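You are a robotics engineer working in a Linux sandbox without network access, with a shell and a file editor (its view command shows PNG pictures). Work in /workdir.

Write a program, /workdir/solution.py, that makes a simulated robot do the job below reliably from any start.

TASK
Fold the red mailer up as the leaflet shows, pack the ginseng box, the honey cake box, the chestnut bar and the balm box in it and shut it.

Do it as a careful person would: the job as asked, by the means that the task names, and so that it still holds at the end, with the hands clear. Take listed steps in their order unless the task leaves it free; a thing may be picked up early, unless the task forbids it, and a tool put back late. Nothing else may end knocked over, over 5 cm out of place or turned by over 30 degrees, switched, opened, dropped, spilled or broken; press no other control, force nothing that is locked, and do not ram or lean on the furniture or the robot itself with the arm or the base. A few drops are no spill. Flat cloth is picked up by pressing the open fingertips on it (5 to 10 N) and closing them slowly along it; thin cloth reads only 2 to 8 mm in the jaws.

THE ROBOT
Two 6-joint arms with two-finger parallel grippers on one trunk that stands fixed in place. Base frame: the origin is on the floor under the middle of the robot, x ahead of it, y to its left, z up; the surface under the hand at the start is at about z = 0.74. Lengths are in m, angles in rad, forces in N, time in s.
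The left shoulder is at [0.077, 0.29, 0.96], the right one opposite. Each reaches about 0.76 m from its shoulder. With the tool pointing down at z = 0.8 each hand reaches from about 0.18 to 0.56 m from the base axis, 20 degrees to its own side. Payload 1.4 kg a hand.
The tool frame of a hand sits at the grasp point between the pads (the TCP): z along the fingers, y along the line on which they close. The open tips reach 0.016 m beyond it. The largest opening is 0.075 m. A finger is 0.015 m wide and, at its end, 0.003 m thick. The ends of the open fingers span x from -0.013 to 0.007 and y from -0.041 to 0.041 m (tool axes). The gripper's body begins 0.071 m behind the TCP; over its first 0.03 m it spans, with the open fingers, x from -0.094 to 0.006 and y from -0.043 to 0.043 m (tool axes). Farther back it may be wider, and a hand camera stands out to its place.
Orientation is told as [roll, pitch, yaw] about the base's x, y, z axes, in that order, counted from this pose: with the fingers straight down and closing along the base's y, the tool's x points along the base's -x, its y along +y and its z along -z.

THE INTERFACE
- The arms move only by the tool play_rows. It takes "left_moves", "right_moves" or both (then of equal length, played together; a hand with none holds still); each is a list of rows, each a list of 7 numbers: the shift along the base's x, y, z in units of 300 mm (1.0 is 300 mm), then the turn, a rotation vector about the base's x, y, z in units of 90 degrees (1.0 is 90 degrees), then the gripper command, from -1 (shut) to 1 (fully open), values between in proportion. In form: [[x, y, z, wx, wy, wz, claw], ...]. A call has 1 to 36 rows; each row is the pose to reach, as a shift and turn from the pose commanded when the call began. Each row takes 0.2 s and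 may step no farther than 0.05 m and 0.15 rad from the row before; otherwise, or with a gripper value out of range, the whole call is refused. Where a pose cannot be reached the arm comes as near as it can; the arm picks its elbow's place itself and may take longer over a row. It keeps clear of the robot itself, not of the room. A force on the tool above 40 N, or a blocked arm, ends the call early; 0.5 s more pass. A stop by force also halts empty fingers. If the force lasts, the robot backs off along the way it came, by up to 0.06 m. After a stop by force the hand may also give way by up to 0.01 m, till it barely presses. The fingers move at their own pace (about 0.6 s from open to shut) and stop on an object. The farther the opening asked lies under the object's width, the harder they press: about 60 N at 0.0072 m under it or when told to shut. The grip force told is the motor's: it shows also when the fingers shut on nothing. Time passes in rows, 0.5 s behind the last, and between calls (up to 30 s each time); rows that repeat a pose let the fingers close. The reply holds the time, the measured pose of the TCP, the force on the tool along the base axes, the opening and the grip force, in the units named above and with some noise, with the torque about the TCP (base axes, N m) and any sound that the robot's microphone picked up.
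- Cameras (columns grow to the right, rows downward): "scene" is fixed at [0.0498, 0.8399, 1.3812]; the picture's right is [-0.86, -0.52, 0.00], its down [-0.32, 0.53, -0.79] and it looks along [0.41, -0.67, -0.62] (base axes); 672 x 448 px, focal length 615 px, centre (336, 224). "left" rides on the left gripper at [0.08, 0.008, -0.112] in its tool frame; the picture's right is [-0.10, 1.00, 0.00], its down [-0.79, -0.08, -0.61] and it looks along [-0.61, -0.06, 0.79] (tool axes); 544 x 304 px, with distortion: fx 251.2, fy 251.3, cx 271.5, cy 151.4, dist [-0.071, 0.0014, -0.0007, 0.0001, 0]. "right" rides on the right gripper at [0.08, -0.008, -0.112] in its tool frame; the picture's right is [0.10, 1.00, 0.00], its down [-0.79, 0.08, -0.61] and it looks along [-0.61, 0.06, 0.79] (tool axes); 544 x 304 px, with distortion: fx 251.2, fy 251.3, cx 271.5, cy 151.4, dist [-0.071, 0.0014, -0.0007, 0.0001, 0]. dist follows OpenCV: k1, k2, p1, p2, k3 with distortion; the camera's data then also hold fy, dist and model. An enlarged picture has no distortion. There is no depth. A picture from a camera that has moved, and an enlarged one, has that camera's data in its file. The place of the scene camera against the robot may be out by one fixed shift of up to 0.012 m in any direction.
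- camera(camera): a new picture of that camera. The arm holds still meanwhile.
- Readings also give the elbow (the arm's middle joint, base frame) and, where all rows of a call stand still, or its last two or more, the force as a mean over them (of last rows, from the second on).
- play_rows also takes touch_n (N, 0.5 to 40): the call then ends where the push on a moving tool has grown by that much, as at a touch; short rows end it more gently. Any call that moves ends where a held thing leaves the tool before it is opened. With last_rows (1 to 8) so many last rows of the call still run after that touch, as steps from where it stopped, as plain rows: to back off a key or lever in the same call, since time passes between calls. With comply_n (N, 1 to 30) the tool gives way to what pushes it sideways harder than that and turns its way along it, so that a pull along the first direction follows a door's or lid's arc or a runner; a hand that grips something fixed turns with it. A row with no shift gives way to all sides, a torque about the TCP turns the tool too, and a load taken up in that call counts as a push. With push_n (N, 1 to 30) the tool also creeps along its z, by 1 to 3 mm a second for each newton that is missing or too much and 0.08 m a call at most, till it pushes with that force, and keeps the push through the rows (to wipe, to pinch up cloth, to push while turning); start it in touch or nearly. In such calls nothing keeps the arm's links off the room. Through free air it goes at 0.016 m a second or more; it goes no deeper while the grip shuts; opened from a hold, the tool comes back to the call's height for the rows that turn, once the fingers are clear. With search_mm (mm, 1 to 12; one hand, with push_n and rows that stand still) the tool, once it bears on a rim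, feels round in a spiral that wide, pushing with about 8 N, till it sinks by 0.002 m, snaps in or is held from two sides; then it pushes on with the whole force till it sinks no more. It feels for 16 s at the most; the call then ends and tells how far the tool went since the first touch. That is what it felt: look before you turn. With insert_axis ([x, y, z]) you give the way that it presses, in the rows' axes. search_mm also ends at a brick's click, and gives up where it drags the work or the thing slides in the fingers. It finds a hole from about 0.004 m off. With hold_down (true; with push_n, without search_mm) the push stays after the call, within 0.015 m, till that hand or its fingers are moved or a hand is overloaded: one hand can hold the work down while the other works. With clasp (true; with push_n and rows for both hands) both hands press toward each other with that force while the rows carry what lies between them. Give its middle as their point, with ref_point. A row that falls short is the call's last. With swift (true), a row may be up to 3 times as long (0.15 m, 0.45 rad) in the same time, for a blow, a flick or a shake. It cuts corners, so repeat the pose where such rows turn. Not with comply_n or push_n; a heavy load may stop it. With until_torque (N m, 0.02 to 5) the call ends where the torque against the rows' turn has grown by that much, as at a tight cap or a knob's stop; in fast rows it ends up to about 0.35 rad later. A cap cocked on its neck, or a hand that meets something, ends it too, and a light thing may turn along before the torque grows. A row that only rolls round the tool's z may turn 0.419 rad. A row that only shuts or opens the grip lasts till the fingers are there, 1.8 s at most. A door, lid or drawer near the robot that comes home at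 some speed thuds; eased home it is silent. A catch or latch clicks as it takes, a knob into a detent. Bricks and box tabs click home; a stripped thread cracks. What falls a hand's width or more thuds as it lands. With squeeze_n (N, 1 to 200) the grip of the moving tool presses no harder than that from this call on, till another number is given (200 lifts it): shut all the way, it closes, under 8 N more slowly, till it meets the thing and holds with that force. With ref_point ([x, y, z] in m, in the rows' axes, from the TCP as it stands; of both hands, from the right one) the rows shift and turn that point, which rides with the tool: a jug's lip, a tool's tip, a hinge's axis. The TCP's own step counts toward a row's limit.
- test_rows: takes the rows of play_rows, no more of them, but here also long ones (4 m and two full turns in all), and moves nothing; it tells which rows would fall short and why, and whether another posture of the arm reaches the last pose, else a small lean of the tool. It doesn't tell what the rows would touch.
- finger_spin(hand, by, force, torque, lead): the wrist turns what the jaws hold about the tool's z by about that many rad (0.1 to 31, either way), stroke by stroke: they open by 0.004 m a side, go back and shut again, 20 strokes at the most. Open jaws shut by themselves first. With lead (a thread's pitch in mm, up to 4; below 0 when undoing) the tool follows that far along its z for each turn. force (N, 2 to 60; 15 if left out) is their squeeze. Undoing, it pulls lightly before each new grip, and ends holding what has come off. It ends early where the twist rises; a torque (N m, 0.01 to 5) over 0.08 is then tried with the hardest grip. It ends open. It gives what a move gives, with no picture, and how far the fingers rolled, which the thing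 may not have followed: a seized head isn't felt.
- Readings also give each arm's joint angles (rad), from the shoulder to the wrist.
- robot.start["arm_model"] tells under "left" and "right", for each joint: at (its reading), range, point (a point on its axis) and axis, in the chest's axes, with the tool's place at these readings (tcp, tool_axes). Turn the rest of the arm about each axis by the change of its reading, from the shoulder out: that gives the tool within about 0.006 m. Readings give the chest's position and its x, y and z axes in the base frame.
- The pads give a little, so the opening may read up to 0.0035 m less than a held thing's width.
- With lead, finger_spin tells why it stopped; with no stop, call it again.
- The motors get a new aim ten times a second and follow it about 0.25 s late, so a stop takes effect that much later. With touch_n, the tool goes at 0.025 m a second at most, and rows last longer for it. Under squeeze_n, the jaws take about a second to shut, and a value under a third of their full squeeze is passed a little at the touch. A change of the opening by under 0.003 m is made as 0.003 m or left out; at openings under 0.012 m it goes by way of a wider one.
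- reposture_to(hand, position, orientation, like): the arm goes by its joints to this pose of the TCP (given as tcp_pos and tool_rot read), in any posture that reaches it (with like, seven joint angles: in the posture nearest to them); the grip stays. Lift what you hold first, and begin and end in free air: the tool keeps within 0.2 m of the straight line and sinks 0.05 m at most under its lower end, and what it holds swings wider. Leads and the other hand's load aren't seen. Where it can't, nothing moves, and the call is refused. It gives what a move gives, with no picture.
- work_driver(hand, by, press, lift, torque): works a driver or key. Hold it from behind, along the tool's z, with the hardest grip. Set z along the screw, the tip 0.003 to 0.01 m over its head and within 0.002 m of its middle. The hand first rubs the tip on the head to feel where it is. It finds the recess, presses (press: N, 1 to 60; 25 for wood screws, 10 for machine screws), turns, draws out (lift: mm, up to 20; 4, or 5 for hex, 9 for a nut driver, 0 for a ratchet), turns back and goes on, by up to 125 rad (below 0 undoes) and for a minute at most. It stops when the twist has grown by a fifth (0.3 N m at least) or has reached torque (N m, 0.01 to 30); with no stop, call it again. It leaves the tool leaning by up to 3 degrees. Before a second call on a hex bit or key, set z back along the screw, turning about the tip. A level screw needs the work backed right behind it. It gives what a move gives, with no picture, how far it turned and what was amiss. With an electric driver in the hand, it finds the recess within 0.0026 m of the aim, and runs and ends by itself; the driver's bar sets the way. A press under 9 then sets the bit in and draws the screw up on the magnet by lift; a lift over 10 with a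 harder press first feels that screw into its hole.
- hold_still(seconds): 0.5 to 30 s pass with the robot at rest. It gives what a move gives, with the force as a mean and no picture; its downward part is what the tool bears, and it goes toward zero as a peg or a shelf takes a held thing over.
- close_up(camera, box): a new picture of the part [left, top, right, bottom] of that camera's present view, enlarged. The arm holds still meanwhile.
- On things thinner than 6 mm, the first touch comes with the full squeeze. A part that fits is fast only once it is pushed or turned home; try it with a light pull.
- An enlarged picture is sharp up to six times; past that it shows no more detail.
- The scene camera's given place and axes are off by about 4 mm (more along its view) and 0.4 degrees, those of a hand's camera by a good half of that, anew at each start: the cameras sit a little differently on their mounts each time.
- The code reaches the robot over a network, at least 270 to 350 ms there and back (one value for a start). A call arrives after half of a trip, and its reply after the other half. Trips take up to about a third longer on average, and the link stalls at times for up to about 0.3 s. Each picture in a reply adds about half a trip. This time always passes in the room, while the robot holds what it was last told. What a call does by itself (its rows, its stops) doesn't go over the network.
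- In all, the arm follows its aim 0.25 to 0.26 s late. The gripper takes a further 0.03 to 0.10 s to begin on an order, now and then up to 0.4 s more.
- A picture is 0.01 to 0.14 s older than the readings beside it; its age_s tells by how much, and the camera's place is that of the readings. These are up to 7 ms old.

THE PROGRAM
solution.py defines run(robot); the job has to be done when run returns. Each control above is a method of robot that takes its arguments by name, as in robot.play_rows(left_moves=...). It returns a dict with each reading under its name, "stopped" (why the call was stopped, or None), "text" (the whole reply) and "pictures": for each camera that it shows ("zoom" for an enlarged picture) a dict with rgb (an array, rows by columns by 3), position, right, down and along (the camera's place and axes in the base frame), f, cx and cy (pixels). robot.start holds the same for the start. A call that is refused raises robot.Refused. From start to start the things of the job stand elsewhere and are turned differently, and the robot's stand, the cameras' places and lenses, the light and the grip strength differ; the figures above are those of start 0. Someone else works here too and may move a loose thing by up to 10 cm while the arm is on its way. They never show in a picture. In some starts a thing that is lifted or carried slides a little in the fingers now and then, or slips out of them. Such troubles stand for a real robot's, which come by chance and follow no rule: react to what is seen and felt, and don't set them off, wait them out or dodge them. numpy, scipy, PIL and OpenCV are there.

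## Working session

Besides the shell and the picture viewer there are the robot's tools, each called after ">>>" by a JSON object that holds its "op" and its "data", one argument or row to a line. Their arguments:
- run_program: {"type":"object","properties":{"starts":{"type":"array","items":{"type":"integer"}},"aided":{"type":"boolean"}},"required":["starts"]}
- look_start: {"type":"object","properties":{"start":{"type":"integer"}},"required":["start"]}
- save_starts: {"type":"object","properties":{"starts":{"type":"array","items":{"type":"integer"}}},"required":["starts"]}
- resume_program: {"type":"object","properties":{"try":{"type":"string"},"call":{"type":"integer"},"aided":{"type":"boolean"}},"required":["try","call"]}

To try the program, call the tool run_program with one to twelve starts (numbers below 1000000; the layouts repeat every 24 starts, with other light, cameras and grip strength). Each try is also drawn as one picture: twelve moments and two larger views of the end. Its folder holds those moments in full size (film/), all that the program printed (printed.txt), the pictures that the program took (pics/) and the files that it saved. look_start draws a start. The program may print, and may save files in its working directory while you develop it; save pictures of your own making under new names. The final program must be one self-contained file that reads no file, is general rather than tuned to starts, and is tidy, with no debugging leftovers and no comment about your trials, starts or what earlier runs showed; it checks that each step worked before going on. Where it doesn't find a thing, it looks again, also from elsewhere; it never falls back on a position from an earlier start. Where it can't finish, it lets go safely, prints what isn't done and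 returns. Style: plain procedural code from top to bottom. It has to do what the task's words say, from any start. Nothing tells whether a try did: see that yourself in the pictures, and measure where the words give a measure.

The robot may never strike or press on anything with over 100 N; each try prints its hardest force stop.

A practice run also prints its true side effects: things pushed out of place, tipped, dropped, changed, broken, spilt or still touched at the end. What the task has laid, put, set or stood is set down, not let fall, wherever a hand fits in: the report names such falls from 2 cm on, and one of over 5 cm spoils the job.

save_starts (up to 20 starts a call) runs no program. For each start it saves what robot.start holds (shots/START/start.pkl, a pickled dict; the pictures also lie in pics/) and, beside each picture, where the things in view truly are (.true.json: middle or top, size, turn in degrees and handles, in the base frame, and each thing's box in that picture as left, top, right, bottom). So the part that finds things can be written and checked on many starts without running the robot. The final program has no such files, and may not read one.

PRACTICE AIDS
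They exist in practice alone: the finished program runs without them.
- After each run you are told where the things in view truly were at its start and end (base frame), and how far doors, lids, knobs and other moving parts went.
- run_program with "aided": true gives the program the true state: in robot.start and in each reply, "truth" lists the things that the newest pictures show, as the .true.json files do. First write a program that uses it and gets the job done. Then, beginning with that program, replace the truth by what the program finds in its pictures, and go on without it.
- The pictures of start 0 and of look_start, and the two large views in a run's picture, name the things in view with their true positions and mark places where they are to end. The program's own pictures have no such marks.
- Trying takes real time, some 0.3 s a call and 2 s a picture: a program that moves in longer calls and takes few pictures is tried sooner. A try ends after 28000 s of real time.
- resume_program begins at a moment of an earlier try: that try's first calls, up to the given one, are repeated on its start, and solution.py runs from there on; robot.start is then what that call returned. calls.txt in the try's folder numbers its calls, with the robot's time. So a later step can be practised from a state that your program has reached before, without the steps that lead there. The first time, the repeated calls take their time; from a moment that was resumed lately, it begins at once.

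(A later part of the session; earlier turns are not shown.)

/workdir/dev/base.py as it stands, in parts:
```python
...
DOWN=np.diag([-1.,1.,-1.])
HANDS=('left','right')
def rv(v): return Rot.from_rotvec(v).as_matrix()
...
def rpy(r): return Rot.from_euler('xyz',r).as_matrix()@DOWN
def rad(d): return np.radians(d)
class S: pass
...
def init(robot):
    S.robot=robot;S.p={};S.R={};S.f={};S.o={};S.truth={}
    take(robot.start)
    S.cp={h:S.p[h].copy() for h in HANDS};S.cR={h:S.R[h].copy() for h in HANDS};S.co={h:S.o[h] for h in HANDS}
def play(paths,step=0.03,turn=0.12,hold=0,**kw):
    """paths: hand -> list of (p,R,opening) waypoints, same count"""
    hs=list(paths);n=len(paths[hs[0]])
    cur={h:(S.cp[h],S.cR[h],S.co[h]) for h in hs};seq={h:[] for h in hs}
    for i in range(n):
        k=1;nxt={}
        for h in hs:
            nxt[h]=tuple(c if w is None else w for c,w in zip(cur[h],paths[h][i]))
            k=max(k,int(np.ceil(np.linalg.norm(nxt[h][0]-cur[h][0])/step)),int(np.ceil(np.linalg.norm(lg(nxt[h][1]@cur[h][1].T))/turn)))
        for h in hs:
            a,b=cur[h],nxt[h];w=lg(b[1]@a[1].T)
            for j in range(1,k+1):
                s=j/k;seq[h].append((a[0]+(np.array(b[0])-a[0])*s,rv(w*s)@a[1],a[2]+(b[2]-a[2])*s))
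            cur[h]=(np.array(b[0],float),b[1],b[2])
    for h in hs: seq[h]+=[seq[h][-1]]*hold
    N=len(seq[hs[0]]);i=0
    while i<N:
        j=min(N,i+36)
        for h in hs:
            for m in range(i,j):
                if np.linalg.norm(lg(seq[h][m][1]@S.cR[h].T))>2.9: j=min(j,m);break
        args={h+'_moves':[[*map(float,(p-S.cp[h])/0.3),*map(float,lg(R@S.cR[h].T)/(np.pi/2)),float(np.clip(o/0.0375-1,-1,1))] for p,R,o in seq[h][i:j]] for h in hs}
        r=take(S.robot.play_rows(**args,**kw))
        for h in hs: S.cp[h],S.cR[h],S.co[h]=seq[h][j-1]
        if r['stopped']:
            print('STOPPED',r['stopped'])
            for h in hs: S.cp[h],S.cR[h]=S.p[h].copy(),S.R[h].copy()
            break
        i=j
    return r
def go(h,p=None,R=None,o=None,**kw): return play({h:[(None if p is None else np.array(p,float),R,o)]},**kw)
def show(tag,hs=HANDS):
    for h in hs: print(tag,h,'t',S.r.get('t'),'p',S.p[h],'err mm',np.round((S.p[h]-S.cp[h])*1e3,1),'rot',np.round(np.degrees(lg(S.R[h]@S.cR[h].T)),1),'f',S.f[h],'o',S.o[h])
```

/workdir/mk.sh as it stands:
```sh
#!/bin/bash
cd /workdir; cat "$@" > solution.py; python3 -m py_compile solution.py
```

>>> {"op": "run_program", "data": {
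  "starts": [14],
  "aided": true
}}

```text
start 14: the program ran to its end; ended at 24 s after 19 calls; force stops 0; side effects: none; picture: runs/004_start14/film.png
truly, at the start (base frame, m): red mailer middle [0.371, -0.005, 0.741], turned -87.0 degrees; ginseng box middle [0.35, 0.323, 0.749], turned 115.0 degrees; red mailer inside top [0.374, -0.004, 0.743], turned -87.0 degrees; honey cake box middle [0.474, 0.348, 0.749], turned -3.0 degrees; chestnut bar middle [0.419, -0.356, 0.748], turned -17.0 degrees; balm box middle [0.591, -0.282, 0.749], turned -93.0 degrees; red mailer right front ear middle [0.281, -0.144, 0.741], turned to -0.0 degrees (shut 90.0, open 0.0); red mailer left front ear middle [0.267, 0.125, 0.741], turned to -0.0 degrees (shut 90.0, open 0.0); red mailer left outer wall middle [0.363, 0.135, 0.741], turned to 0.0 degrees (shut 90.0, open 0.0); red mailer right outer wall middle [0.378, -0.144, 0.741], turned to 0.0 degrees (shut 90.0, open 0.0); red mailer left wall top middle [0.361, 0.17, 0.741], turned to 0.0 degrees (shut 90.0, open 0.0); red mailer right wall top middle [0.38, -0.179, 0.741], turned to 0.0 degrees (shut 90.0, open 0.0); red mailer left inner wall middle [0.359, 0.204, 0.741], turned to 0.0 degrees (shut 90.0, open 0.0); red mailer right inner wall middle [0.382, -0.214, 0.741], turned to 0.0 degrees (shut 90.0, open 0.0); red mailer front wall middle [0.273, -0.01, 0.741], turned to 0.0 degrees (shut 90.0, open 0.0); red mailer left back ear middle [0.46, 0.135, 0.741], turned to 0.0 degrees (shut 90.0, open 0.0)
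truly, at the end (base frame, m): red mailer middle [0.371, -0.005, 0.741], turned -87.0 degrees; ginseng box middle [0.35, 0.323, 0.749], turned 115.0 degrees; red mailer inside top [0.374, -0.004, 0.743], turned -87.0 degrees; honey cake box middle [0.474, 0.348, 0.749], turned -3.0 degrees; chestnut bar middle [0.419, -0.356, 0.748], turned -17.0 degrees; balm box middle [0.591, -0.282, 0.749], turned -93.0 degrees; red mailer left outer wall middle [0.363, 0.135, 0.742], turned to 0.0 degrees (shut 90.0, open 0.0); red mailer front wall middle [0.273, -0.01, 0.742], turned to 0.0 degrees (shut 90.0, open 0.0); red mailer left wall top middle [0.361, 0.17, 0.742], turned to -0.0 degrees (shut 90.0, open 0.0); red mailer left front ear middle [0.267, 0.125, 0.742], turned to 0.0 degrees (shut 90.0, open 0.0); red mailer back wall middle [0.469, 0.001, 0.741], turned to 0.0 degrees (shut 90.0, open 0.0); red mailer left back ear middle [0.46, 0.135, 0.742], turned to 0.0 degrees (shut 90.0, open 0.0); red mailer right inner wall middle [0.382, -0.214, 0.741], turned to -0.0 degrees (shut 90.0, open 0.0); red mailer left inner wall middle [0.359, 0.204, 0.742], turned to -0.0 degrees (shut 90.0, open 0.0); red mailer right wall top middle [0.38, -0.179, 0.741], turned to -0.0 degrees (shut 90.0, open 0.0); red mailer right outer wall middle [0.378, -0.144, 0.741], turned to 0.0 degrees (shut 90.0, open 0.0)
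truly, parts that move: red mailer right front ear turns from 90 (shut) to 0 (open) degrees: -0 at the start, -0 to -0 on the way, -0 at the end; red mailer left front ear turns from 90 (shut) to 0 (open) degrees: -0 at the start, -0 to -0 on the way, 0 at the end; red mailer left outer wall turns from 90 (shut) to 0 (open) degrees: 0 at the start, 0 to 0 on the way, 0 at the end; red mailer right outer wall turns from 90 (shut) to 0 (open) degrees: 0 at the start, 0 to 0 on the way, 0 at the end; red mailer left wall top turns from 90 (shut) to 0 (open) degrees: 0 at the start, 0 to 0 on the way, -0 at the end; red mailer right wall top turns from 90 (shut) to 0 (open) degrees: 0 at the start, 0 to 0 on the way, -0 at the end; red mailer left inner wall turns from 90 (shut) to 0 (open) degrees: 0 at the start, 0 to 0 on the way, -0 at the end; red mailer right inner wall turns from 90 (shut) to 0 (open) degrees: 0 at the start, 0 to 0 on the way, -0 at the end
rot [ 0.2 -0.1  0.1] f [ 0.6 -0.5  0.4] o 0.075
small left t 14.8 p [0.3389 0.2001 0.9011] err mm [0.9 0.1 1.1] rot [ 0.1 -0.2  0. ] f [-1.2 -0.4  0.1] o 0.075
small right t 14.8 p [ 0.3295 -0.2     0.8938] err mm [-0.5  0.   1.8] rot [ 0.2 -0.1  0. ] f [ 0.9 -0.3  0.6] o 0.075
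small left t 15.8 p [0.3409 0.1999 0.9014] err mm [ 0.9 -0.1  1.4] rot [ 0.  -0.2  0. ] f [0.2 1.1 0.3] o 0.075
small right t 15.8 p [ 0.3295 -0.1997  0.8907] err mm [-0.5  0.3  0.7] rot [ 0.2 -0.1  0. ] f [ 0.9 -0.3  0.5] o 0.075
17.112770795822144
taken 18.55402946472168
left hand would fall short: row 1 (row 1: joint 4 at its end (1 is at the shoulder); short by 0.285 m and 0.0 rad; no clear posture reaches the last pose from here)
STOPPED stopped in row 3 (left hand): the force on the tool changed by as much as was asked; the commanded pose now lies on the row's line, as far along as the tool got
touch left t 21.8 p [0.3592 0.0509 0.7607] err mm [0. 0. 0.] rot [0. 0. 0.] f [ 0.6 -0.6  2.8] o 0.0
touch right t 21.8 p [ 0.3294 -0.2001  0.8907] err mm [-0.6 -0.1  0.7] rot [ 0.2 -0.   0. ] f [ 0.3  0.3 -0.7] o 0.075
t: 21.8
left_tcp_pos: [0.3592, 0.0509, 0.7607]
left_tool_rot: [-0.005, 0.004, -0.005]
left_ft_force: [0.6, -0.6, 2.8]
left_torque: [-0.02, 0.0, -0.02]
left_opening: 0.0
left_finger_force: 40.3
left_joint angles: [0.627, 0.822, 0.0, 1.573, 0.747, 1.566, 0.621]
left_elbow: [0.233, 0.1749, 1.1401]
right_tcp_pos: [0.3294, -0.2001, 0.8907]
right_tool_rot: [0.004, 0.0, 0.0]
right_ft_force: [0.3, 0.3, -0.7]
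right_torque: [-0.01, -0.01, -0.02]
right_opening: 0.075
right_finger_force: 0.1
right_joint angles: [0.307, 0.271, 0.0, 1.878, 0.991, 1.569, 0.307]
right_elbow: [0.1461, -0.273, 1.214]
left joints allow a turn about the tool's z of: [2.793, -1.396]
chest position: [0.0002, -0.0, 0.96]
chest axes: [[1.0, 0.0, 0.0], [0.0, 1.0, 0.0], [0.0, 0.0, 1.0]]
stopped in row 3 (left hand): the force on the tool changed by as much as was asked; the commanded pose now lies on the row's line, as far along as the tool got
after left t 22.9 p [0.36   0.0516 0.7606] err mm [ 0.8  0.7 -0.1] rot [-0.  -0.1  0.1] f [ 0.4 -0.4  1.5] o 0.0
after right t 22.9 p [ 0.3293 -0.2001  0.8907] err mm [-0.7 -0.1  0.7] rot [ 0.2 -0.   0. ] f [ 0.4 -0.3  0.7] o 0.075
up left t 24.1 p [0.3598 0.0528 0.809 ] err mm [ 0.6  1.9 -1.7] rot [-0.   0.   0.1] f [-0.3  0.2 -0.7] o 0.0
up right t 24.1 p [ 0.3293 -0.2001  0.8907] err mm [-0.7 -0.1  0.7] rot [ 0.2 -0.   0. ] f [ 0.3 -0.3 -0.4] o 0.075
28.719667673110962
```

```bash
cd /workdir; d=$(ls -d runs/* | tail -1); cat $d/printed.txt | cut -c1-300; ls $d/pics
```

```text
t: 1.5
left_tcp_pos: [0.3276, 0.201, 0.9491]
left_tool_rot: [0.002, 0.002, 0.002]
left_ft_force: [-0.2, 0.2, -0.5]
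left_torque: [-0.01, 0.01, 0.0]
left_opening: 0.075
left_finger_force: 0.0
left_joint angles: [0.309, 0.218, 0.0, 1.707, 1.22, 1.573, 0.309]
left_elbow: [0.1328, 0.2771, 1.218]
right_tcp_pos: [0.3304, -0.2, 0.9486]
right_tool_rot: [0.002, 0.0, -0.002]
right_ft_force: [2.2, 0.8, 0.1]
right_torque: [0.01, 0.02, -0.03]
right_opening: 0.075
right_finger_force: 0.0
right_joint angles: [0.305, 0.227, 0.0, 1.698, 1.216, 1.567, 0.309]
right_elbow: [0.136, -0.2759, 1.217]
left joints allow a turn about the tool's z of: [2.443, -1.745]
right joints allow a turn about the tool's z of: [1.745, -2.443]
chest position: [0.0002, -0.0, 0.96]
chest axes: [[1.0, 0.0, 0.0], [0.0, 1.0, 0.0], [0.0, 0.0, 1.0]]
dict_keys(['stopped', 'text', 't', 'left_tcp_pos', 'left_tool_rot', 'left_ft_force', 'left_torque', 'left_opening', 'left_finger_force', 'left_joint angles', 'left_elbow', 'right_tcp_pos', 'right_tool_rot', 'right_ft_force', 'right_torque', 'right_opening', 'right_finger_force', 'right_joint angles'
a left t 1.5 p [0.3276 0.201  0.9491] err mm [-2.4  1.  -0.9] rot [0.1 0.1 0.1] f [-0.2  0.2 -0.5] o 0.075
a right t 1.5 p [ 0.3304 -0.2     0.9486] err mm [ 0.4  0.  -1.4] rot [ 0.1 -0.  -0.1] f [2.2 0.8 0.1] o 0.075
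b left t 3.4 p [0.3276 0.201  0.9491] err mm [-2.4  1.  -0.9] rot [0.1 0.1 0.1] f [ 0.3 -0.8  0.8] o 0.075
b right t 3.4 p [ 0.3304 -0.1999  0.9485] err mm [ 0.4  0.1 -1.5] rot [ 0.1  0.1 -0.2] f [0.1 0.2 0.5] o 0.075
t: 3.4
left_tcp_pos: [0.3276, 0.201, 0.9491]
left_tool_rot: [0.002, 0.002, 0.002]
left_ft_force: [0.3, -0.8, 0.8]
left_mean force: [0.49, -0.06, 0.05]
left_torque: [-0.01, -0.02, -0.01]
left_opening: 0.075
left_finger_force: 0.1
left_joint angles: [0.309, 0.218, 0.0, 1.707, 1.22, 1.573, 0.309]
left_elbow: [0.1328, 0.2771, 1.218]
right_tcp_pos: [0.3304, -0.1999, 0.9485]
right_tool_rot: [0.002, 0.002, -0.004]
right_ft_force: [0.1, 0.2, 0.5]
right_mean force: [0.52, 0.16, -0.02]
right_torque: [-0.02, -0.02, 0.01]
right_opening: 0.075
right_finger_force: 0.0
right_joint angles: [0.305, 0.227, 0.0, 1.698, 1.216, 1.569, 0.309]
right_elbow: [0.136, -0.2759, 1.217]
chest position: [0.0002, -0.0, 0.96]
chest axes: [[1.0, 0.0, 0.0], [0.0, 1.0, 0.0], [0.0, 0.0, 1.0]]
z left t 4.6 p [0.3297 0.2009 0.9023] err mm [-0.3  0.9  2.3] rot [ 0.1 -0.1  0. ] f [-1.   0.3  0.9] o 0.075
z right t 4.6 p [ 0.3308 -0.1995  0.8987] err mm [ 0.8  0.5 -1.3] rot [ 0.2 -0.2 -0.1] f [0.2 0.8 0.6] o 0.075
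z left t 5.8 p [0.3308 0.2002 0.8517] err mm [0.8 0.2 1.7] rot [ 0.  -0.2  0. ] f [0.  0.  0.8] o 0.075
z right t 5.8 p [ 0.332  -0.2001  0.8497] err mm [ 2.  -0.1 -0.3] rot [ 0.2 -0.2 -0.1] f [-0.5 -0.3  0.3] o 0.075
z left t 7.1 p [0.3301 0.1998 0.8026] err mm [ 0.1 -0.2  2.6] rot [ 0.1 -0.1  0. ] f [0.5 0.2 0. ] o 0.075
z right t 7.1 p [ 0.331  -0.1985  0.8009] err mm [1.  1.5 0.9] rot [ 0.2 -0.2  0. ] f [-0.1 -0.1  0. ] o 0.075
z left t 8.3 p [0.3305 0.2    0.8512] err mm [0.5 0.  1.2] rot [ 0.1 -0.  -0.1] f [ 0.   0.5 -0.6] o 0.075
z right t 8.3 p [ 0.3306 -0.2002  0.8502] err mm [ 0.6 -0.2  0.2] rot [ 0.1  0.1 -0.1] f [-0.5 -0.6 -0.3] o 0.075
z left t 9.6 p [0.3309 0.2001 0.9021] err mm [0.9 0.1 2.1] rot [ 0.1 -0.  -0.2] f [-0.6 -0.3 -0.4] o 0.075
z right t 9.6 p [ 0.3292 -0.201   0.9021] err mm [-0.8 -1.   2.1] rot [ 0.1  0.1 -0. ] f [ 0.5  0.2 -0.5] o 0.075
small left t 10.6 p [0.3311 0.2    0.9021] err mm [1.1 0.  2.1] rot [ 0.1 -0.  -0.2] f [-0.2  0.  -0.1] o 0.075
small right t 10.6 p [ 0.3293 -0.2008  0.902 ] err mm [-0.7 -0.8  2. ] rot [ 0.1 -0.   0. ] f [0.2 0.  0.3] o 0.075
small left t 11.6 p [0.3321 0.2006 0.9023] err mm [0.1 0.6 2.3] rot [ 0.1 -0.1  0. ] f [-0.5  0.4  0. ] o 0.075
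small right t 11.6 p [ 0.3292 -0.1998  0.9005] err mm [-0.8  0.2  2.5] rot [0.1 0.  0.1] f [ 0.2 -0.8  0.6] o 0.075
small left t 12.7 p [0.3344 0.2007 0.9012] err mm [0.4 0.7 1.2] rot [ 0.1 -0.1  0. ] f [-0.2  0.1 -0.1] o 0.075
small right t 12.7 p [ 0.3286 -0.1999  0.8985] err mm [-1.4  0.1  2.5] rot [0.2 0.  0.1] f [ 1.  -0.8  0.4] o 0.075
small left t 13.7 p [0.3363 0.1998 0.9012] err mm [ 0.3 -0.2  1.2] rot [ 0.1 -0.1  0. ] f [-1.   0.1 -0.5] o 0.075
small right t 13.7 p [ 0.3296 -0.1998  0.896 ] err mm [-0.4  0.2  2. ] rot [ 0.2 -0.1  0.1] f [ 0.6 -0.5  0.4] o 0.075
small left t 14.8 p [0.3389 0.2001 0.9011] err mm [0.9 0.1 1.1] rot [ 0.1 -0.2  0. ] f [-1.2 -0.4  0.1] o 0.075
small right t 14.8 p [ 0.3295 -0.2     0.8938] err mm [-0.5  0.   1.8] rot [ 0.2 -0.1  0. ] f [ 0.9 -0.3  0.6] o 0.075
small left t 15.8 p [0.3409 0.1999 0.9014] err mm [ 0.9 -0.1  1.4] rot [ 0.  -0.2  0. ] f [0.2 1.1 0.3] o 0.075
small right t 15.8 p [ 0.3295 -0.1997  0.8907] err mm [-0.5  0.3  0.7] rot [ 0.2 -0.1  0. ] f [ 0.9 -0.3  0.5] o 0.075
17.112770795822144
taken 18.55402946472168
left hand would fall short: row 1 (row 1: joint 4 at its end (1 is at the shoulder); short by 0.285 m and 0.0 rad; no clear posture reaches the last pose from here)
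STOPPED stopped in row 3 (left hand): the force on the tool changed by as much as was asked; the commanded pose now lies on the row's line, as far along as the tool got
touch left t 21.8 p [0.3592 0.0509 0.7607] err mm [0. 0. 0.] rot [0. 0. 0.] f [ 0.6 -0.6  2.8] o 0.0
touch right t 21.8 p [ 0.3294 -0.2001  0.8907] err mm [-0.6 -0.1  0.7] rot [ 0.2 -0.   0. ] f [ 0.3  0.3 -0.7] o 0.075
t: 21.8
left_tcp_pos: [0.3592, 0.0509, 0.7607]
left_tool_rot: [-0.005, 0.004, -0.005]
left_ft_force: [0.6, -0.6, 2.8]
left_torque: [-0.02, 0.0, -0.02]
left_opening: 0.0
left_finger_force: 40.3
left_joint angles: [0.627, 0.822, 0.0, 1.573, 0.747, 1.566, 0.621]
left_elbow: [0.233, 0.1749, 1.1401]
right_tcp_pos: [0.3294, -0.2001, 0.8907]
right_tool_rot: [0.004, 0.0, 0.0]
right_ft_force: [0.3, 0.3, -0.7]
right_torque: [-0.01, -0.01, -0.02]
right_opening: 0.075
right_finger_force: 0.1
right_joint angles: [0.307, 0.271, 0.0, 1.878, 0.991, 1.569, 0.307]
right_elbow: [0.1461, -0.273, 1.214]
left joints allow a turn about the tool's z of: [2.793, -1.396]
chest position: [0.0002, -0.0, 0.96]
chest axes: [[1.0, 0.0, 0.0], [0.0, 1.0, 0.0], [0.0, 0.0, 1.0]]
stopped in row 3 (left hand): the force on the tool changed by as much as was asked; the commanded pose now lies on the row's line, as far along as the tool got
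after left t 22.9 p [0.36   0.0516 0.7606] err mm [ 0.8  0.7 -0.1] rot [-0.  -0.1  0.1] f [ 0.4 -0.4  1.5] o 0.0
after right t 22.9 p [ 0.3293 -0.2001  0.8907] err mm [-0.7 -0.1  0.7] rot [ 0.2 -0.   0. ] f [ 0.4 -0.3  0.7] o 0.075
up left t 24.1 p [0.3598 0.0528 0.809 ] err mm [ 0.6  1.9 -1.7] rot [-0.   0.   0.1] f [-0.3  0.2 -0.7] o 0.0
up right t 24.1 p [ 0.3293 -0.2001  0.8907] err mm [-0.7 -0.1  0.7] rot [ 0.2 -0.   0. ] f [ 0.3 -0.3 -0.4] o 0.075
28.719667673110962
000_left.json
000_left.png
000_right.json
000_right.png
000_scene.json
000_scene.png
016_left.json
016_left.png
```

```bash
cd /workdir
cat >> dev/base.py <<'E'
import pickle,builtins
_LOG=open('log.txt','w')
def print(*a): builtins.print(*a,file=_LOG);_LOG.flush()
def proj(c,P):
    P=np.asarray(P,float);d=P-c['position'];x=d@c['right'];y=d@c['down'];z=d@c['along'];x=x/z;y=y/z
    if 'dist' in c:
        k1,k2,p1,p2,k3=c['dist'];r2=x*x+y*y;g=1+k1*r2+k2*r2*r2+k3*r2**3
        x,y=x*g+2*p1*x*y+p2*(r2+2*x*x),y*g+p1*(r2+2*y*y)+2*p2*x*y
    return np.stack([c['cx']+c['f']*x,c['cy']+c.get('fy',c['f'])*y],-1)
S.n=0
def keep(tag,pic):
    S.n+=1
    pickle.dump(dict(tag=tag,pic=pic,p=dict(S.p),R=dict(S.R),o=dict(S.o),truth=dict(S.truth),q={h:S.r.get(h+'_joint angles') for h in HANDS}),open(f'k{S.n:03d}_{tag}.pkl','wb'))
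    return pic
def cam(name,tag=''):
    r=S.robot.camera(camera=name)
    for t in r.get('truth',[]): S.truth[t['name']]=t
    return keep(tag+name,r['pictures'][name])
def zoom(P,w,tag='z'):
    c=S.robot.start['pictures']['scene'] if not hasattr(S,'scene') else S.scene
    u,v=proj(c,P);s=w*c['f']/np.linalg.norm(np.array(P)-c['position'])
    b=[max(0,u-s/2),max(0,v-s/3),min(672,u+s/2),min(448,v+s/3)]
    r=S.robot.close_up(camera='scene',box=[int(round(x)) for x in b])
    for t in r.get('truth',[]): S.truth[t['name']]=t
    return keep(tag,r['pictures']['zoom'])
E
cat > dev/e2.py <<'E'
def run(robot):
    init(robot)
    c=robot.start['pictures']['scene']
    go('right',[0.25,-0.4,0.95],DOWN)
    P=np.array([0.36,0.15,0.88]);d=P-c['position'];d/=np.linalg.norm(d)
    y=-d;x=np.array([-1.,0,0]);x-=y*(x@y);x/=np.linalg.norm(x);R=np.stack([x,y,np.cross(x,y)],1)
    go('left',P,R,0.075);show('side',['left'])
    zoom(P-0.07*R[:,2]-0.02*R[:,0],0.33,'side')
    zoom(P-0.02*R[:,2]-0.02*R[:,0],0.16,'side2')
    x=-d;y=np.array([1.,0,0]);y-=x*(x@y);y/=np.linalg.norm(y);R=np.stack([x,y,np.cross(x,y)],1)
    go('left',P,R,0.075);show('front',['left'])
    zoom(P-0.07*R[:,2],0.33,'front')
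    zoom(P-0.02*R[:,2],0.16,'front2')
    go('left',P,R,0.0,hold=4)
    zoom(P-0.02*R[:,2],0.16,'front3')
    cam('left','shut')
    for i,(p,r,o) in enumerate([([0.4,0.05,0.9],[0,0,0],0.075),([0.45,0.1,0.85],[0,0,0],0.04),([0.35,0.0,0.8],[0,0,0],0.0),([0.35,0.1,0.85],[0,0,-90],0),([0.35,0.15,0.8],[-45,0,0],0),([0.35,0.15,0.8],[0,-45,0],0),([0.35,0.1,0.85],[0,0,90],0)]):
        go('left',p,rpy(rad(r)),o,hold=2);show('pose',['left'])
        cam('left',f'p{i}');zoom(p,0.2,f'p{i}z')
E
./mk.sh dev/base.py dev/e2.py
```

```text
(no output)
```

>>> {"op": "run_program", "data": {
  "starts": [14]
}}

```text
start 14: the program ran to its end; ended at 43 s after 31 calls; force stops 0; side effects: none; picture: runs/005_start14/film.png
truly, at the start (base frame, m): red mailer middle [0.371, -0.005, 0.741], turned -87.0 degrees; ginseng box middle [0.35, 0.323, 0.749], turned 115.0 degrees; red mailer inside top [0.374, -0.004, 0.743], turned -87.0 degrees; honey cake box middle [0.474, 0.348, 0.749], turned -3.0 degrees; chestnut bar middle [0.419, -0.356, 0.748], turned -17.0 degrees; balm box middle [0.591, -0.282, 0.749], turned -93.0 degrees; red mailer right front ear middle [0.281, -0.144, 0.741], turned to -0.0 degrees (shut 90.0, open 0.0); red mailer left front ear middle [0.267, 0.125, 0.741], turned to -0.0 degrees (shut 90.0, open 0.0); red mailer left outer wall middle [0.363, 0.135, 0.741], turned to 0.0 degrees (shut 90.0, open 0.0); red mailer right outer wall middle [0.378, -0.144, 0.741], turned to 0.0 degrees (shut 90.0, open 0.0); red mailer left wall top middle [0.361, 0.17, 0.741], turned to 0.0 degrees (shut 90.0, open 0.0); red mailer right wall top middle [0.38, -0.179, 0.741], turned to 0.0 degrees (shut 90.0, open 0.0); red mailer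 left inner wall middle [0.359, 0.204, 0.741], turned to 0.0 degrees (shut 90.0, open 0.0); red mailer right inner wall middle [0.382, -0.214, 0.741], turned to 0.0 degrees (shut 90.0, open 0.0); red mailer front wall middle [0.273, -0.01, 0.741], turned to 0.0 degrees (shut 90.0, open 0.0); red mailer left back ear middle [0.46, 0.135, 0.741], turned to 0.0 degrees (shut 90.0, open 0.0)
truly, at the end (base frame, m): red mailer middle [0.371, -0.005, 0.741], turned -87.0 degrees; ginseng box middle [0.35, 0.323, 0.749], turned 115.0 degrees; red mailer inside top [0.374, -0.004, 0.743], turned -87.0 degrees; honey cake box middle [0.474, 0.348, 0.749], turned -3.0 degrees; chestnut bar middle [0.419, -0.356, 0.748], turned -17.0 degrees; balm box middle [0.591, -0.282, 0.749], turned -93.0 degrees; red mailer left wall top middle [0.361, 0.17, 0.741], turned to 0.0 degrees (shut 90.0, open 0.0); red mailer left inner wall middle [0.359, 0.204, 0.741], turned to 0.0 degrees (shut 90.0, open 0.0); red mailer left outer wall middle [0.363, 0.135, 0.741], turned to 0.0 degrees (shut 90.0, open 0.0); red mailer left front ear middle [0.267, 0.125, 0.741], turned to -0.0 degrees (shut 90.0, open 0.0); red mailer left back ear middle [0.46, 0.135, 0.741], turned to 0.0 degrees (shut 90.0, open 0.0); red mailer front wall middle [0.273, -0.01, 0.741], turned to 0.0 degrees (shut 90.0, open 0.0); red mailer back wall middle [0.469, 0.001, 0.741], turned to -0.0 degrees (shut 90.0, open 0.0); red mailer left lid wing middle [0.56, 0.126, 0.741], turned to 0.0 degrees (shut 90.0, open 0.0); red mailer right inner wall middle [0.382, -0.214, 0.741], turned to 0.0 degrees (shut 90.0, open 0.0); red mailer lid middle [0.565, 0.006, 0.741], turned to -0.0 degrees (shut 90.0, open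 0.0)
truly, parts that move: red mailer right front ear turns from 90 (shut) to 0 (open) degrees: -0 at the start, -0 to -0 on the way, -0 at the end; red mailer left front ear turns from 90 (shut) to 0 (open) degrees: -0 at the start, -0 to -0 on the way, -0 at the end; red mailer left outer wall turns from 90 (shut) to 0 (open) degrees: 0 at the start, 0 to 0 on the way, 0 at the end; red mailer right outer wall turns from 90 (shut) to 0 (open) degrees: 0 at the start, 0 to 0 on the way, 0 at the end; red mailer left wall top turns from 90 (shut) to 0 (open) degrees: 0 at the start, 0 to 0 on the way, 0 at the end; red mailer right wall top turns from 90 (shut) to 0 (open) degrees: 0 at the start, 0 to 0 on the way, 0 at the end; red mailer left inner wall turns from 90 (shut) to 0 (open) degrees: 0 at the start, 0 to 0 on the way, 0 at the end; red mailer right inner wall turns from 90 (shut) to 0 (open) degrees: 0 at the start, 0 to 0 on the way, 0 at the end
```

```bash
cd /workdir; d=$(ls -d runs/* | tail -1); ls $d; cat $d/log.txt | cut -c1-200
```

```text
calls.txt
film
film.png
k001_side.pkl
k002_side2.pkl
k003_front.pkl
k004_front2.pkl
k005_front3.pkl
k006_shutleft.pkl
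k007_p0left.pkl
k008_p0z.pkl
k009_p1left.pkl
k010_p1z.pkl
k011_p2left.pkl
k012_p2z.pkl
k013_p3left.pkl
k014_p3z.pkl
k015_p4left.pkl
k016_p4z.pkl
k017_p5left.pkl
k018_p5z.pkl
k019_p6left.pkl
k020_p6z.pkl
log.txt
pics
printed.txt
solution.py
side left t 4.8 p [0.3604 0.1486 0.8805] err mm [ 0.4 -1.4  0.5] rot [-0.4 -0.2  0. ] f [-0.5  0.7 -0.1] o 0.075
front left t 9.4 p [0.36   0.1501 0.8801] err mm [0.  0.1 0.1] rot [ 0.2 -0.   0.4] f [0.5 0.1 0. ] o 0.075
pose left t 15.5 p [0.3708 0.1221 0.8859] err mm [-29.2  72.1 -14.1] rot [ 20.5  17.9 -58.1] f [-1.   0.8 -0.7] o 0.027
pose left t 18.3 p [0.4201 0.1716 0.8395] err mm [-29.9  71.6 -10.5] rot [ 20.4  17.9 -57.6] f [-1.   1.2  0.2] o 0.04
pose left t 21.8 p [0.3191 0.0752 0.7871] err mm [-30.9  75.2 -12.9] rot [ 20.5  18.1 -58. ] f [-0.2  1.1  0.3] o 0.0
pose left t 26.8 p [0.3212 0.172  0.8346] err mm [-28.8  72.  -15.4] rot [ 18.3 -20.5 -57.6] f [ 0.  -1.3 -0.6] o 0.0
pose left t 32.0 p [0.3208 0.2238 0.7866] err mm [-29.2  73.8 -13.4] rot [ 20.6 -28.4 -53.6] f [-0.3 -0.7  0.7] o 0.0
pose left t 36.2 p [0.3199 0.222  0.7848] err mm [-30.1  72.  -15.2] rot [ 55.3  18.  -26.4] f [ 0.3 -0.4 -0.1] o 0.0
pose left t 41.4 p [0.321  0.1723 0.8353] err mm [-29.   72.3 -14.7] rot [-17.8  20.5 -58.1] f [-0.9  0.3  0.6] o 0.0
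```

```bash
cd /workdir; d=$(ls -d runs/* | tail -1); cat $d/calls.txt | head -14; cat > tmp/kv.py <<'E'
import sys,pickle,glob,numpy as np
from PIL import Image, ImageDraw
def km(files,cols,out,scale=1.0):
    ks=[pickle.load(open(f,'rb')) for f in files]
    ims=[Image.fromarray(k['pic']['rgb']) for k in ks]
    w=int(max(i.width for i in ims)*scale);h=int(max(i.height for i in ims)*scale)
    rows=(len(ims)+cols-1)//cols
    M=Image.new('RGB',(w*cols,h*rows))
    for n,i in enumerate(ims):
        s=min(w/i.width,h/i.height)
        i=i.resize((int(i.width*s),int(i.height*s)),Image.LANCZOS)
        ImageDraw.Draw(i).text((3,3),files[n].split('/')[-1][:-4],fill=(0,255,0))
        M.paste(i,((n%cols)*w,(n//cols)*h))
    M.save(out)
if __name__=='__main__':
    d=sorted(glob.glob('/workdir/runs/*'))[-1] if sys.argv[1]=='.' else glob.glob('/workdir/runs/'+sys.argv[1]+'*')[0]
    fs=[]
    for p in sys.argv[4:] or ['']: fs+=sorted(glob.glob(d+'/k*'+p+'*.pkl'))
    km(fs,int(sys.argv[2]),'/workdir/tmp/m1.png',float(sys.argv[3]))
E
python3 tmp/kv.py . 3 1 001 002 003 004 005 006
```

```text
1 2.7 s play_rows
2 4.8 s play_rows
3 5.1 s close_up
4 5.6 s close_up
5 9.4 s play_rows
6 9.8 s close_up
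7 10.2 s close_up
8 12.7 s play_rows
9 13.0 s close_up
10 13.5 s camera
11 15.5 s play_rows
12 15.8 s camera
13 16.3 s close_up
14 18.3 s play_rows
```

View /workdir/tmp/m1.png

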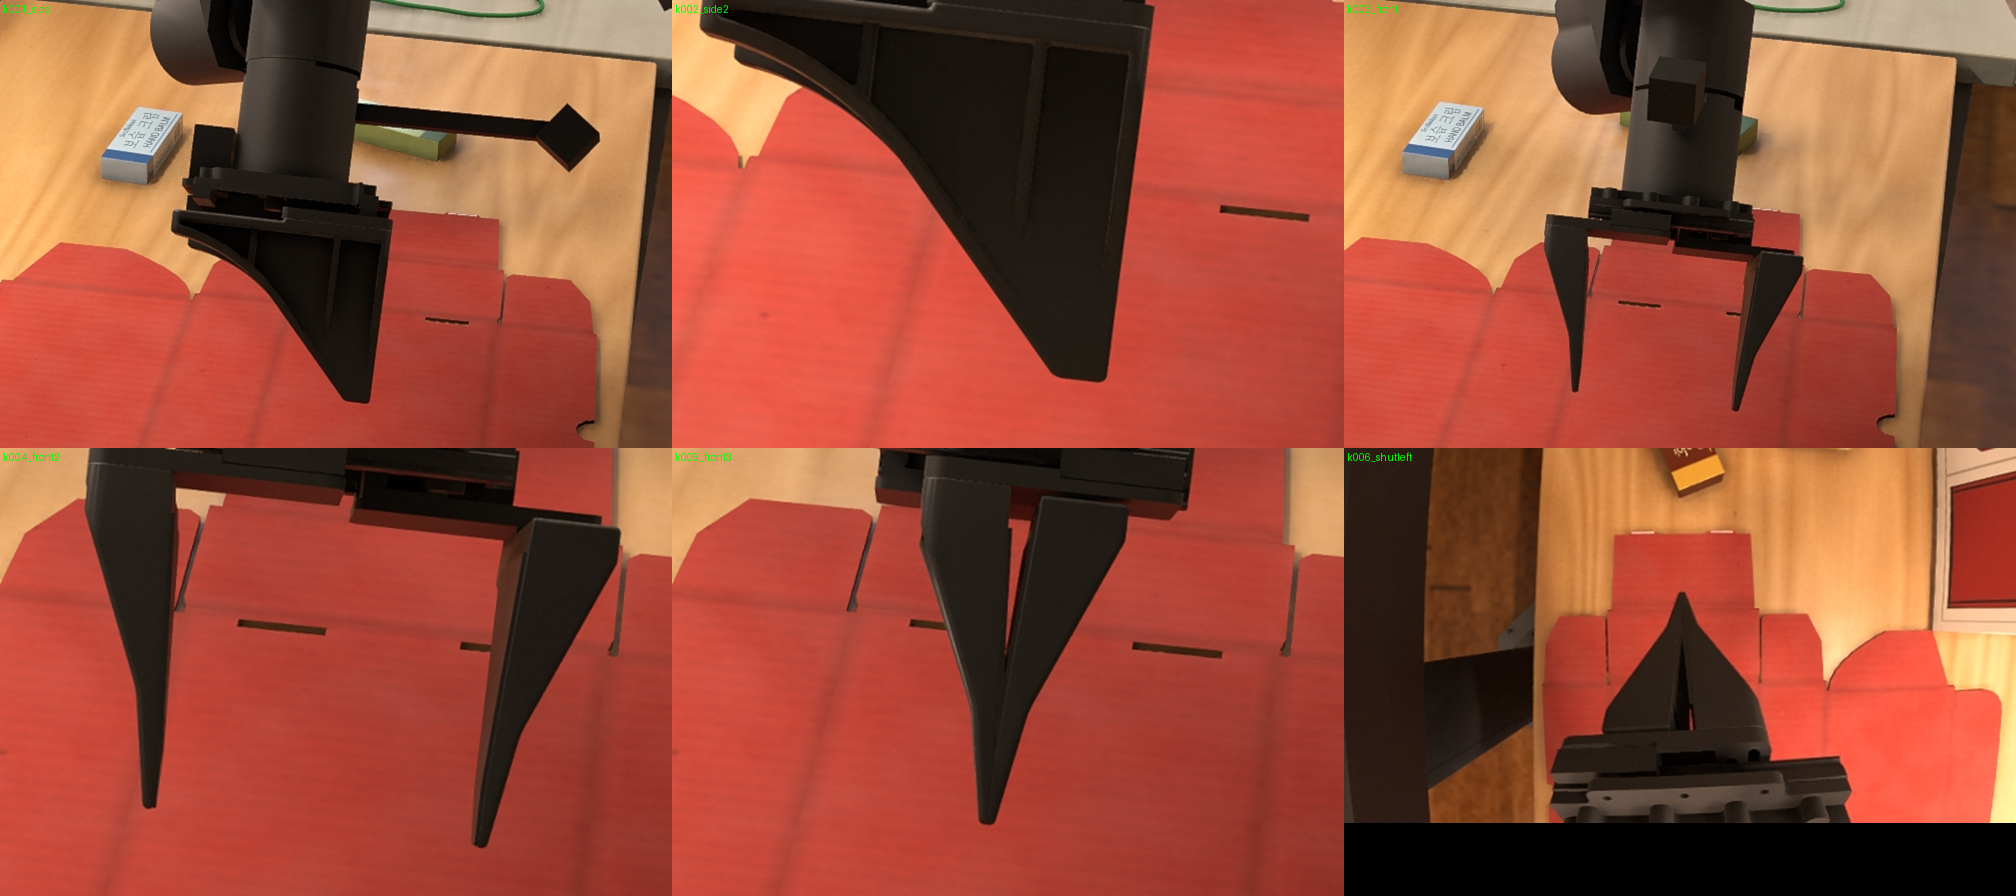

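```bash
cd /workdir
cat > dev/e2.py <<'E'
def run(robot):
    init(robot)
    r=go('left',[0.4,0.05,0.9],DOWN,0.075,hold=2);show('pose',['left']);print(r['text'][-600:])
E
cp runs/005_start14/solution.py tmp/old.py; ./mk.sh dev/base.py dev/e2.py; cat >> solution.py <<'E'
_take=take
def run(robot):
    robot.start.update(robot.hold_still(seconds=0.5))
    init(robot)
    r=go('left',[0.4,0.05,0.9],DOWN,0.075,hold=2);show('pose',['left']);print(r['text'][-600:])
E
```

```text
(no output)
```

>>> {"op": "resume_program", "data": {
  "try": "runs/005_start14",
  "call": 10,
  "aided": true
}}

```text
start 14: the program ran to its end; ended at 17 s after 2 calls; force stops 0; side effects: none; picture: runs/006_start14/film.png
truly, at the start (base frame, m): red mailer middle [0.371, -0.005, 0.741], turned -87.0 degrees; ginseng box middle [0.35, 0.323, 0.749], turned 115.0 degrees; red mailer inside top [0.374, -0.004, 0.743], turned -87.0 degrees; honey cake box middle [0.474, 0.348, 0.749], turned -3.0 degrees; chestnut bar middle [0.419, -0.356, 0.748], turned -17.0 degrees; balm box middle [0.591, -0.282, 0.749], turned -93.0 degrees; red mailer right front ear middle [0.281, -0.144, 0.741], turned to -0.0 degrees (shut 90.0, open 0.0); red mailer left front ear middle [0.267, 0.125, 0.741], turned to -0.0 degrees (shut 90.0, open 0.0); red mailer left outer wall middle [0.363, 0.135, 0.741], turned to 0.0 degrees (shut 90.0, open 0.0); red mailer right outer wall middle [0.378, -0.144, 0.741], turned to 0.0 degrees (shut 90.0, open 0.0); red mailer left wall top middle [0.361, 0.17, 0.741], turned to 0.0 degrees (shut 90.0, open 0.0); red mailer right wall top middle [0.38, -0.179, 0.741], turned to 0.0 degrees (shut 90.0, open 0.0); red mailer left inner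 wall middle [0.359, 0.204, 0.741], turned to 0.0 degrees (shut 90.0, open 0.0); red mailer right inner wall middle [0.382, -0.214, 0.741], turned to 0.0 degrees (shut 90.0, open 0.0); red mailer front wall middle [0.273, -0.01, 0.741], turned to 0.0 degrees (shut 90.0, open 0.0); red mailer left back ear middle [0.46, 0.135, 0.741], turned to 0.0 degrees (shut 90.0, open 0.0)
truly, at the end (base frame, m): red mailer middle [0.371, -0.005, 0.741], turned -87.0 degrees; ginseng box middle [0.35, 0.323, 0.749], turned 115.0 degrees; red mailer inside top [0.374, -0.004, 0.743], turned -87.0 degrees; honey cake box middle [0.474, 0.348, 0.749], turned -3.0 degrees; chestnut bar middle [0.419, -0.356, 0.748], turned -17.0 degrees; balm box middle [0.591, -0.282, 0.749], turned -93.0 degrees; red mailer left outer wall middle [0.363, 0.135, 0.741], turned to 0.0 degrees (shut 90.0, open 0.0); red mailer left wall top middle [0.361, 0.17, 0.741], turned to 0.0 degrees (shut 90.0, open 0.0); red mailer left inner wall middle [0.359, 0.204, 0.741], turned to 0.0 degrees (shut 90.0, open 0.0); red mailer left back ear middle [0.46, 0.135, 0.741], turned to 0.0 degrees (shut 90.0, open 0.0); red mailer left front ear middle [0.267, 0.125, 0.741], turned to -0.0 degrees (shut 90.0, open 0.0); red mailer back wall middle [0.469, 0.001, 0.741], turned to -0.0 degrees (shut 90.0, open 0.0); red mailer front wall middle [0.273, -0.01, 0.741], turned to 0.0 degrees (shut 90.0, open 0.0); red mailer left lid wing middle [0.56, 0.126, 0.741], turned to 0.0 degrees (shut 90.0, open 0.0); red mailer lid middle [0.565, 0.006, 0.741], turned to -0.0 degrees (shut 90.0, open 0.0); red mailer right outer wall middle [0.378, -0.144, 0.741], turned to 0.0 degrees (shut 90.0, open 0.0)
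truly, parts that move: red mailer right front ear turns from 90 (shut) to 0 (open) degrees: -0 at the start, -0 to -0 on the way, -0 at the end; red mailer left front ear turns from 90 (shut) to 0 (open) degrees: -0 at the start, -0 to -0 on the way, -0 at the end; red mailer left outer wall turns from 90 (shut) to 0 (open) degrees: 0 at the start, 0 to 0 on the way, 0 at the end; red mailer right outer wall turns from 90 (shut) to 0 (open) degrees: 0 at the start, 0 to 0 on the way, 0 at the end; red mailer left wall top turns from 90 (shut) to 0 (open) degrees: 0 at the start, 0 to 0 on the way, 0 at the end; red mailer right wall top turns from 90 (shut) to 0 (open) degrees: 0 at the start, 0 to 0 on the way, 0 at the end; red mailer left inner wall turns from 90 (shut) to 0 (open) degrees: 0 at the start, 0 to 0 on the way, 0 at the end; red mailer right inner wall turns from 90 (shut) to 0 (open) degrees: 0 at the start, 0 to 0 on the way, 0 at the end
```

```bash
cd /workdir; d=$(ls -d runs/* | tail -1); ls $d; cat $d/log.txt | cut -c1-400
```

```text
calls.txt
film
film.png
log.txt
pics
printed.txt
solution.py
pose left t 16.8 p [0.3713 0.1194 0.8861] err mm [-28.7  69.4 -13.9] rot [ 19.7  16.7 -55.4] f [ 0.5 -0.7 -0.3] o 0.027
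ut of reach, approached as far as the arm can: row 5 (row 5: joint 4 at its end (1 is at the shoulder); short by 0.006 m and 0.052 rad)
right_tcp_pos: [0.2493, -0.402, 0.9507]
right_tool_rot: [-0.002, 0.002, 0.002]
right_ft_force: [0.5, 0.6, 0.2]
right_torque: [-0.01, -0.01, -0.01]
right_opening: 0.075
right_finger_force: 0.1
right_joint angles: [-0.41, -0.059, 0.0, 1.998, 1.203, 1.574, -0.412]
right_elbow: [0.0641, -0.302, 1.2241]
left joints allow a turn about the tool's z of: [1.745, -2.269]
chest position: [0.0002, -0.0, 0.96]
chest axes: [[1.0, 0.0, 0.0], [0.0, 1.0, 0.0], [0.0, 0.0, 1.0]]
```

```bash
cd /workdir
cat > dev/kin.py <<'E'
LIM=np.array([[-2.58,3.01],[-1.535,2.059],[0.035,3.054],[-1.535,1.535],[0.035,3.106],[-2.059,2.059]])
def ik(h,p,R):
    """joint angles, joint points, spare reach"""
    s=1. if h=='left' else -1.
    W=np.asarray(p)-0.1663*R[:,2]-0.0439*R[:,0]
    B=np.array([0.06,0.3*s,0.96]);d=W-B
    az=np.arctan2(d[1],d[0]);e=np.array([np.cos(az),np.sin(az),0]);n=np.array([-e[1],e[0],0])
    z=R[:,2];a5=np.arctan2(z@e,z[2])
    if a5<-np.pi/2+0.6: a5+=2*np.pi
    d5=np.sin(a5)*e+np.cos(a5)*np.array([0,0,1.])
    side=np.arcsin(np.clip(z@n,-1,1))
    P5=W-0.074*d5;r=(P5-B)@e-0.02;zz=P5[2]-B[2];L=np.hypot(r,zz)
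    l1,l2=0.264,0.2522
    b=np.arccos(np.clip((L*L-l1*l1-l2*l2)/(2*l1*l2),-1,1))
    q2=np.arctan2(r,zz)-np.arctan2(l2*np.sin(b),l1+l2*np.cos(b))
    q4=b+0.2404;q5=a5-q2-q4
    a6=np.cross(d5,n);y0=np.cross(a6,z)
    roll=np.arctan2(-R[:,0]@y0,-R[:,0]@a6)
    q=np.array([-s*az,q2,q4,q5,np.pi/2+s*side,s*roll])
    E=B+e*(0.02+l1*np.sin(q2))+np.array([0,0,l1*np.cos(q2)])
    return q,(B+0.02*e,E,P5,W),l1+l2-L
def margin(h,p,R):
    q,_,sp=ik(h,p,R)
    return min((q-LIM[:,0]).min(),(LIM[:,1]-q).min(),sp*10)
E
cat > tmp/t.py <<'E'
import glob,pickle,os
os.chdir('/workdir/tmp')
exec(open('../dev/base.py').read());exec(open('../dev/kin.py').read())
for f in sorted(glob.glob('../runs/005*/k*.pkl'))[::3]:
    k=pickle.load(open(f,'rb'))
    for h in HANDS:
        q=np.delete(k['q'][h],2);builtins.print(h,q,ik(h,k['p'][h],k['R'][h])[0]-q)
E
python3 tmp/t.py
```

```text
left [0.614 0.766 1.29  1.463 2.058 0.824] [ 0.0002  0.0003  0.0009 -0.0002 -0.0001 -0.0005]
right [-0.414 -0.059  2.     1.203  1.573 -0.414] [ 0.0012 -0.      0.0008 -0.0021  0.0004  0.0012]
left [ 0.745  0.806  1.351  1.435  2.009 -0.606] [-0.0005  0.0016 -0.0017  0.0008 -0.0011  0.001 ]
right [-0.412 -0.058  1.998  1.203  1.574 -0.412] [ 0.0008 -0.0002  0.0012 -0.0014 -0.0006 -0.0012]
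left [ 0.684  0.888  1.082  1.532  1.854 -0.297] [ 0.0002  0.0019 -0.0017  0.0018 -0.0015  0.0003]
right [-0.41  -0.059  1.998  1.203  1.574 -0.412] [-0.0012  0.0008  0.0012 -0.0014 -0.0006 -0.0012]
left [ 0.531  0.984  1.086  1.389  1.901 -0.438] [-0.0003  0.0005  0.0011 -0.0017 -0.0003 -0.0009]
right [-0.41  -0.059  1.998  1.203  1.574 -0.412] [-0.0008  0.0007  0.0017 -0.0018 -0.0006 -0.0008]
left [ 0.817  0.073  2.567  0.251  1.962 -1.827] [-0.0007  0.0009  0.0015  0.0002 -0.0002 -0.0001]
right [-0.41  -0.059  2.     1.203  1.574 -0.412] [-0.001   0.0004 -0.     -0.0017 -0.0006 -0.001 ]
left [ 0.192  0.401  2.178  0.585  1.222 -0.874] [-0.     -0.0004  0.0016 -0.0007  0.0006 -0.0021]
right [-0.41  -0.059  2.     1.203  1.574 -0.412] [-0.001   0.0004 -0.     -0.0017 -0.0006 -0.001 ]
left [0.244 0.696 1.646 1.211 1.381 0.744] [ 0.0011  0.0022 -0.0013  0.0024  0.0002  0.0002]
right [-0.41  -0.059  2.     1.203  1.574 -0.412] [-0.0006  0.0002 -0.0002 -0.0013 -0.0006 -0.0006]
```

```bash
cd /workdir; cat >> dev/base.py <<'E'
def frame():
    m=S.truth['red mailer'];S.A=rv([0,0,rad(m['yaw'])]);S.O=np.array([*m['centre'][:2],0.740])
def M(u,v,z): return S.O+S.A@np.array([u,v,z])/1e3
def inM(P): return S.A.T@(np.asarray(P)-S.O)*1e3
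def ori(z,x):
    """tool axes from z and approximate x given in the mailer frame"""
    z=np.array(z,float);z/=np.linalg.norm(z);x=np.array(x,float);x-=z*(x@z);x/=np.linalg.norm(x)
    return S.A@np.stack([x,np.cross(z,x),z],1)
def tipw(uvz,R,o=None,f=0):
    """waypoint that puts the tip (f=+-1: that finger's tip) at uvz"""
    return (M(*uvz)-0.016*R[:,2]-(f*(o/2+0.0015)*R[:,1] if f else 0),R,o)
def tip(h): return inM(S.p[h]+0.016*S.R[h][:,2])
def ctip(h): return inM(S.cp[h]+0.016*S.cR[h][:,2])
def ang(*names):
    t={x['name']:x for x in S.r.get('truth',[])}
    m=S.truth['red mailer']
    return ' '.join(f"{''.join(w[0] for w in n.split()[2:])}={x['now']:.0f}" for n,x in sorted(t.items()) if 'now' in x and (abs(x['now'])>0.5))+f" | M {np.round(inM(m['centre']),0)} {m['yaw']} tilt {m['tilt']}"
def st(tag,*hs):
    print(tag,f"t={S.r.get('t')}",' '.join(f"{h[0]}:tip{np.round(tip(h),1)} cmd{np.round(ctip(h),1)} f{np.round(S.A.T@S.f[h],1)} o{S.o[h]*1e3:.1f}" for h in hs),ang())
E
python3 - <<'E'
s=open('/workdir/dev/base.py').read()
s=s.replace("        if r['stopped']:\n            print('STOPPED',r['stopped'])","        short=[l for l in r['text'].split('\\n') if 'out of reach' in l]\n        if r['stopped'] or short:\n            print('STOPPED',(r['stopped'] or '')[:70],short)")
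open('/workdir/dev/base.py','w').write(s)
E
cat > dev/e3.py <<'E'
def run(robot):
    init(robot);frame()
    Rr=ori([-0.3,0,-1],[0,-1,0]);Rl=ori([np.tan(rad(35)),0,-1],[0,-1,0])
    play({'right':[tipw((50,0,40),Rr,0.0)],'left':[tipw((-255,0,30),Rl,0.0)]},hold=2)
    zoom(M(-130,0,40),0.4)
    play({'right':[tipw((50,0,-10),Rr,0.0)]},touch_n=4);st('touch','right')
    for k in range(4):
        go('right',S.cp['right']+[0,0,-0.002]);st('press','right')
    play({'left':[tipw((-255,0,-10),Rl,0.0)]},touch_n=3);st('touch','left')
    z0=tip('left')[2]
    play({'left':[tipw((-225,0,z0+0.5),Rl,0.0)]},touch_n=4,step=0.003);st('edge','left')
    zoom(M(-230,0,10),0.2)
    u0=tip('left')[0];r=-108.3-u0-2
    for a in (3,6,10,15,20,30,40):
        rr=r-max(0,a-10)*0.7
        play({'left':[tipw((-108.3-rr*np.cos(rad(a)),0,z0+rr*np.sin(rad(a))),Rl,0.0)]},step=0.004);st(f'arc{a}','left','right')
        if a in (6,20,40): zoom(M(-180,0,30),0.3)
    play({'left':[tipw((-260,0,30),Rl,0.0)]},step=0.02);st('away','left')
    zoom(M(-180,0,30),0.3)
E
./mk.sh dev/base.py dev/kin.py dev/e3.py
```

```text
(no output)
```

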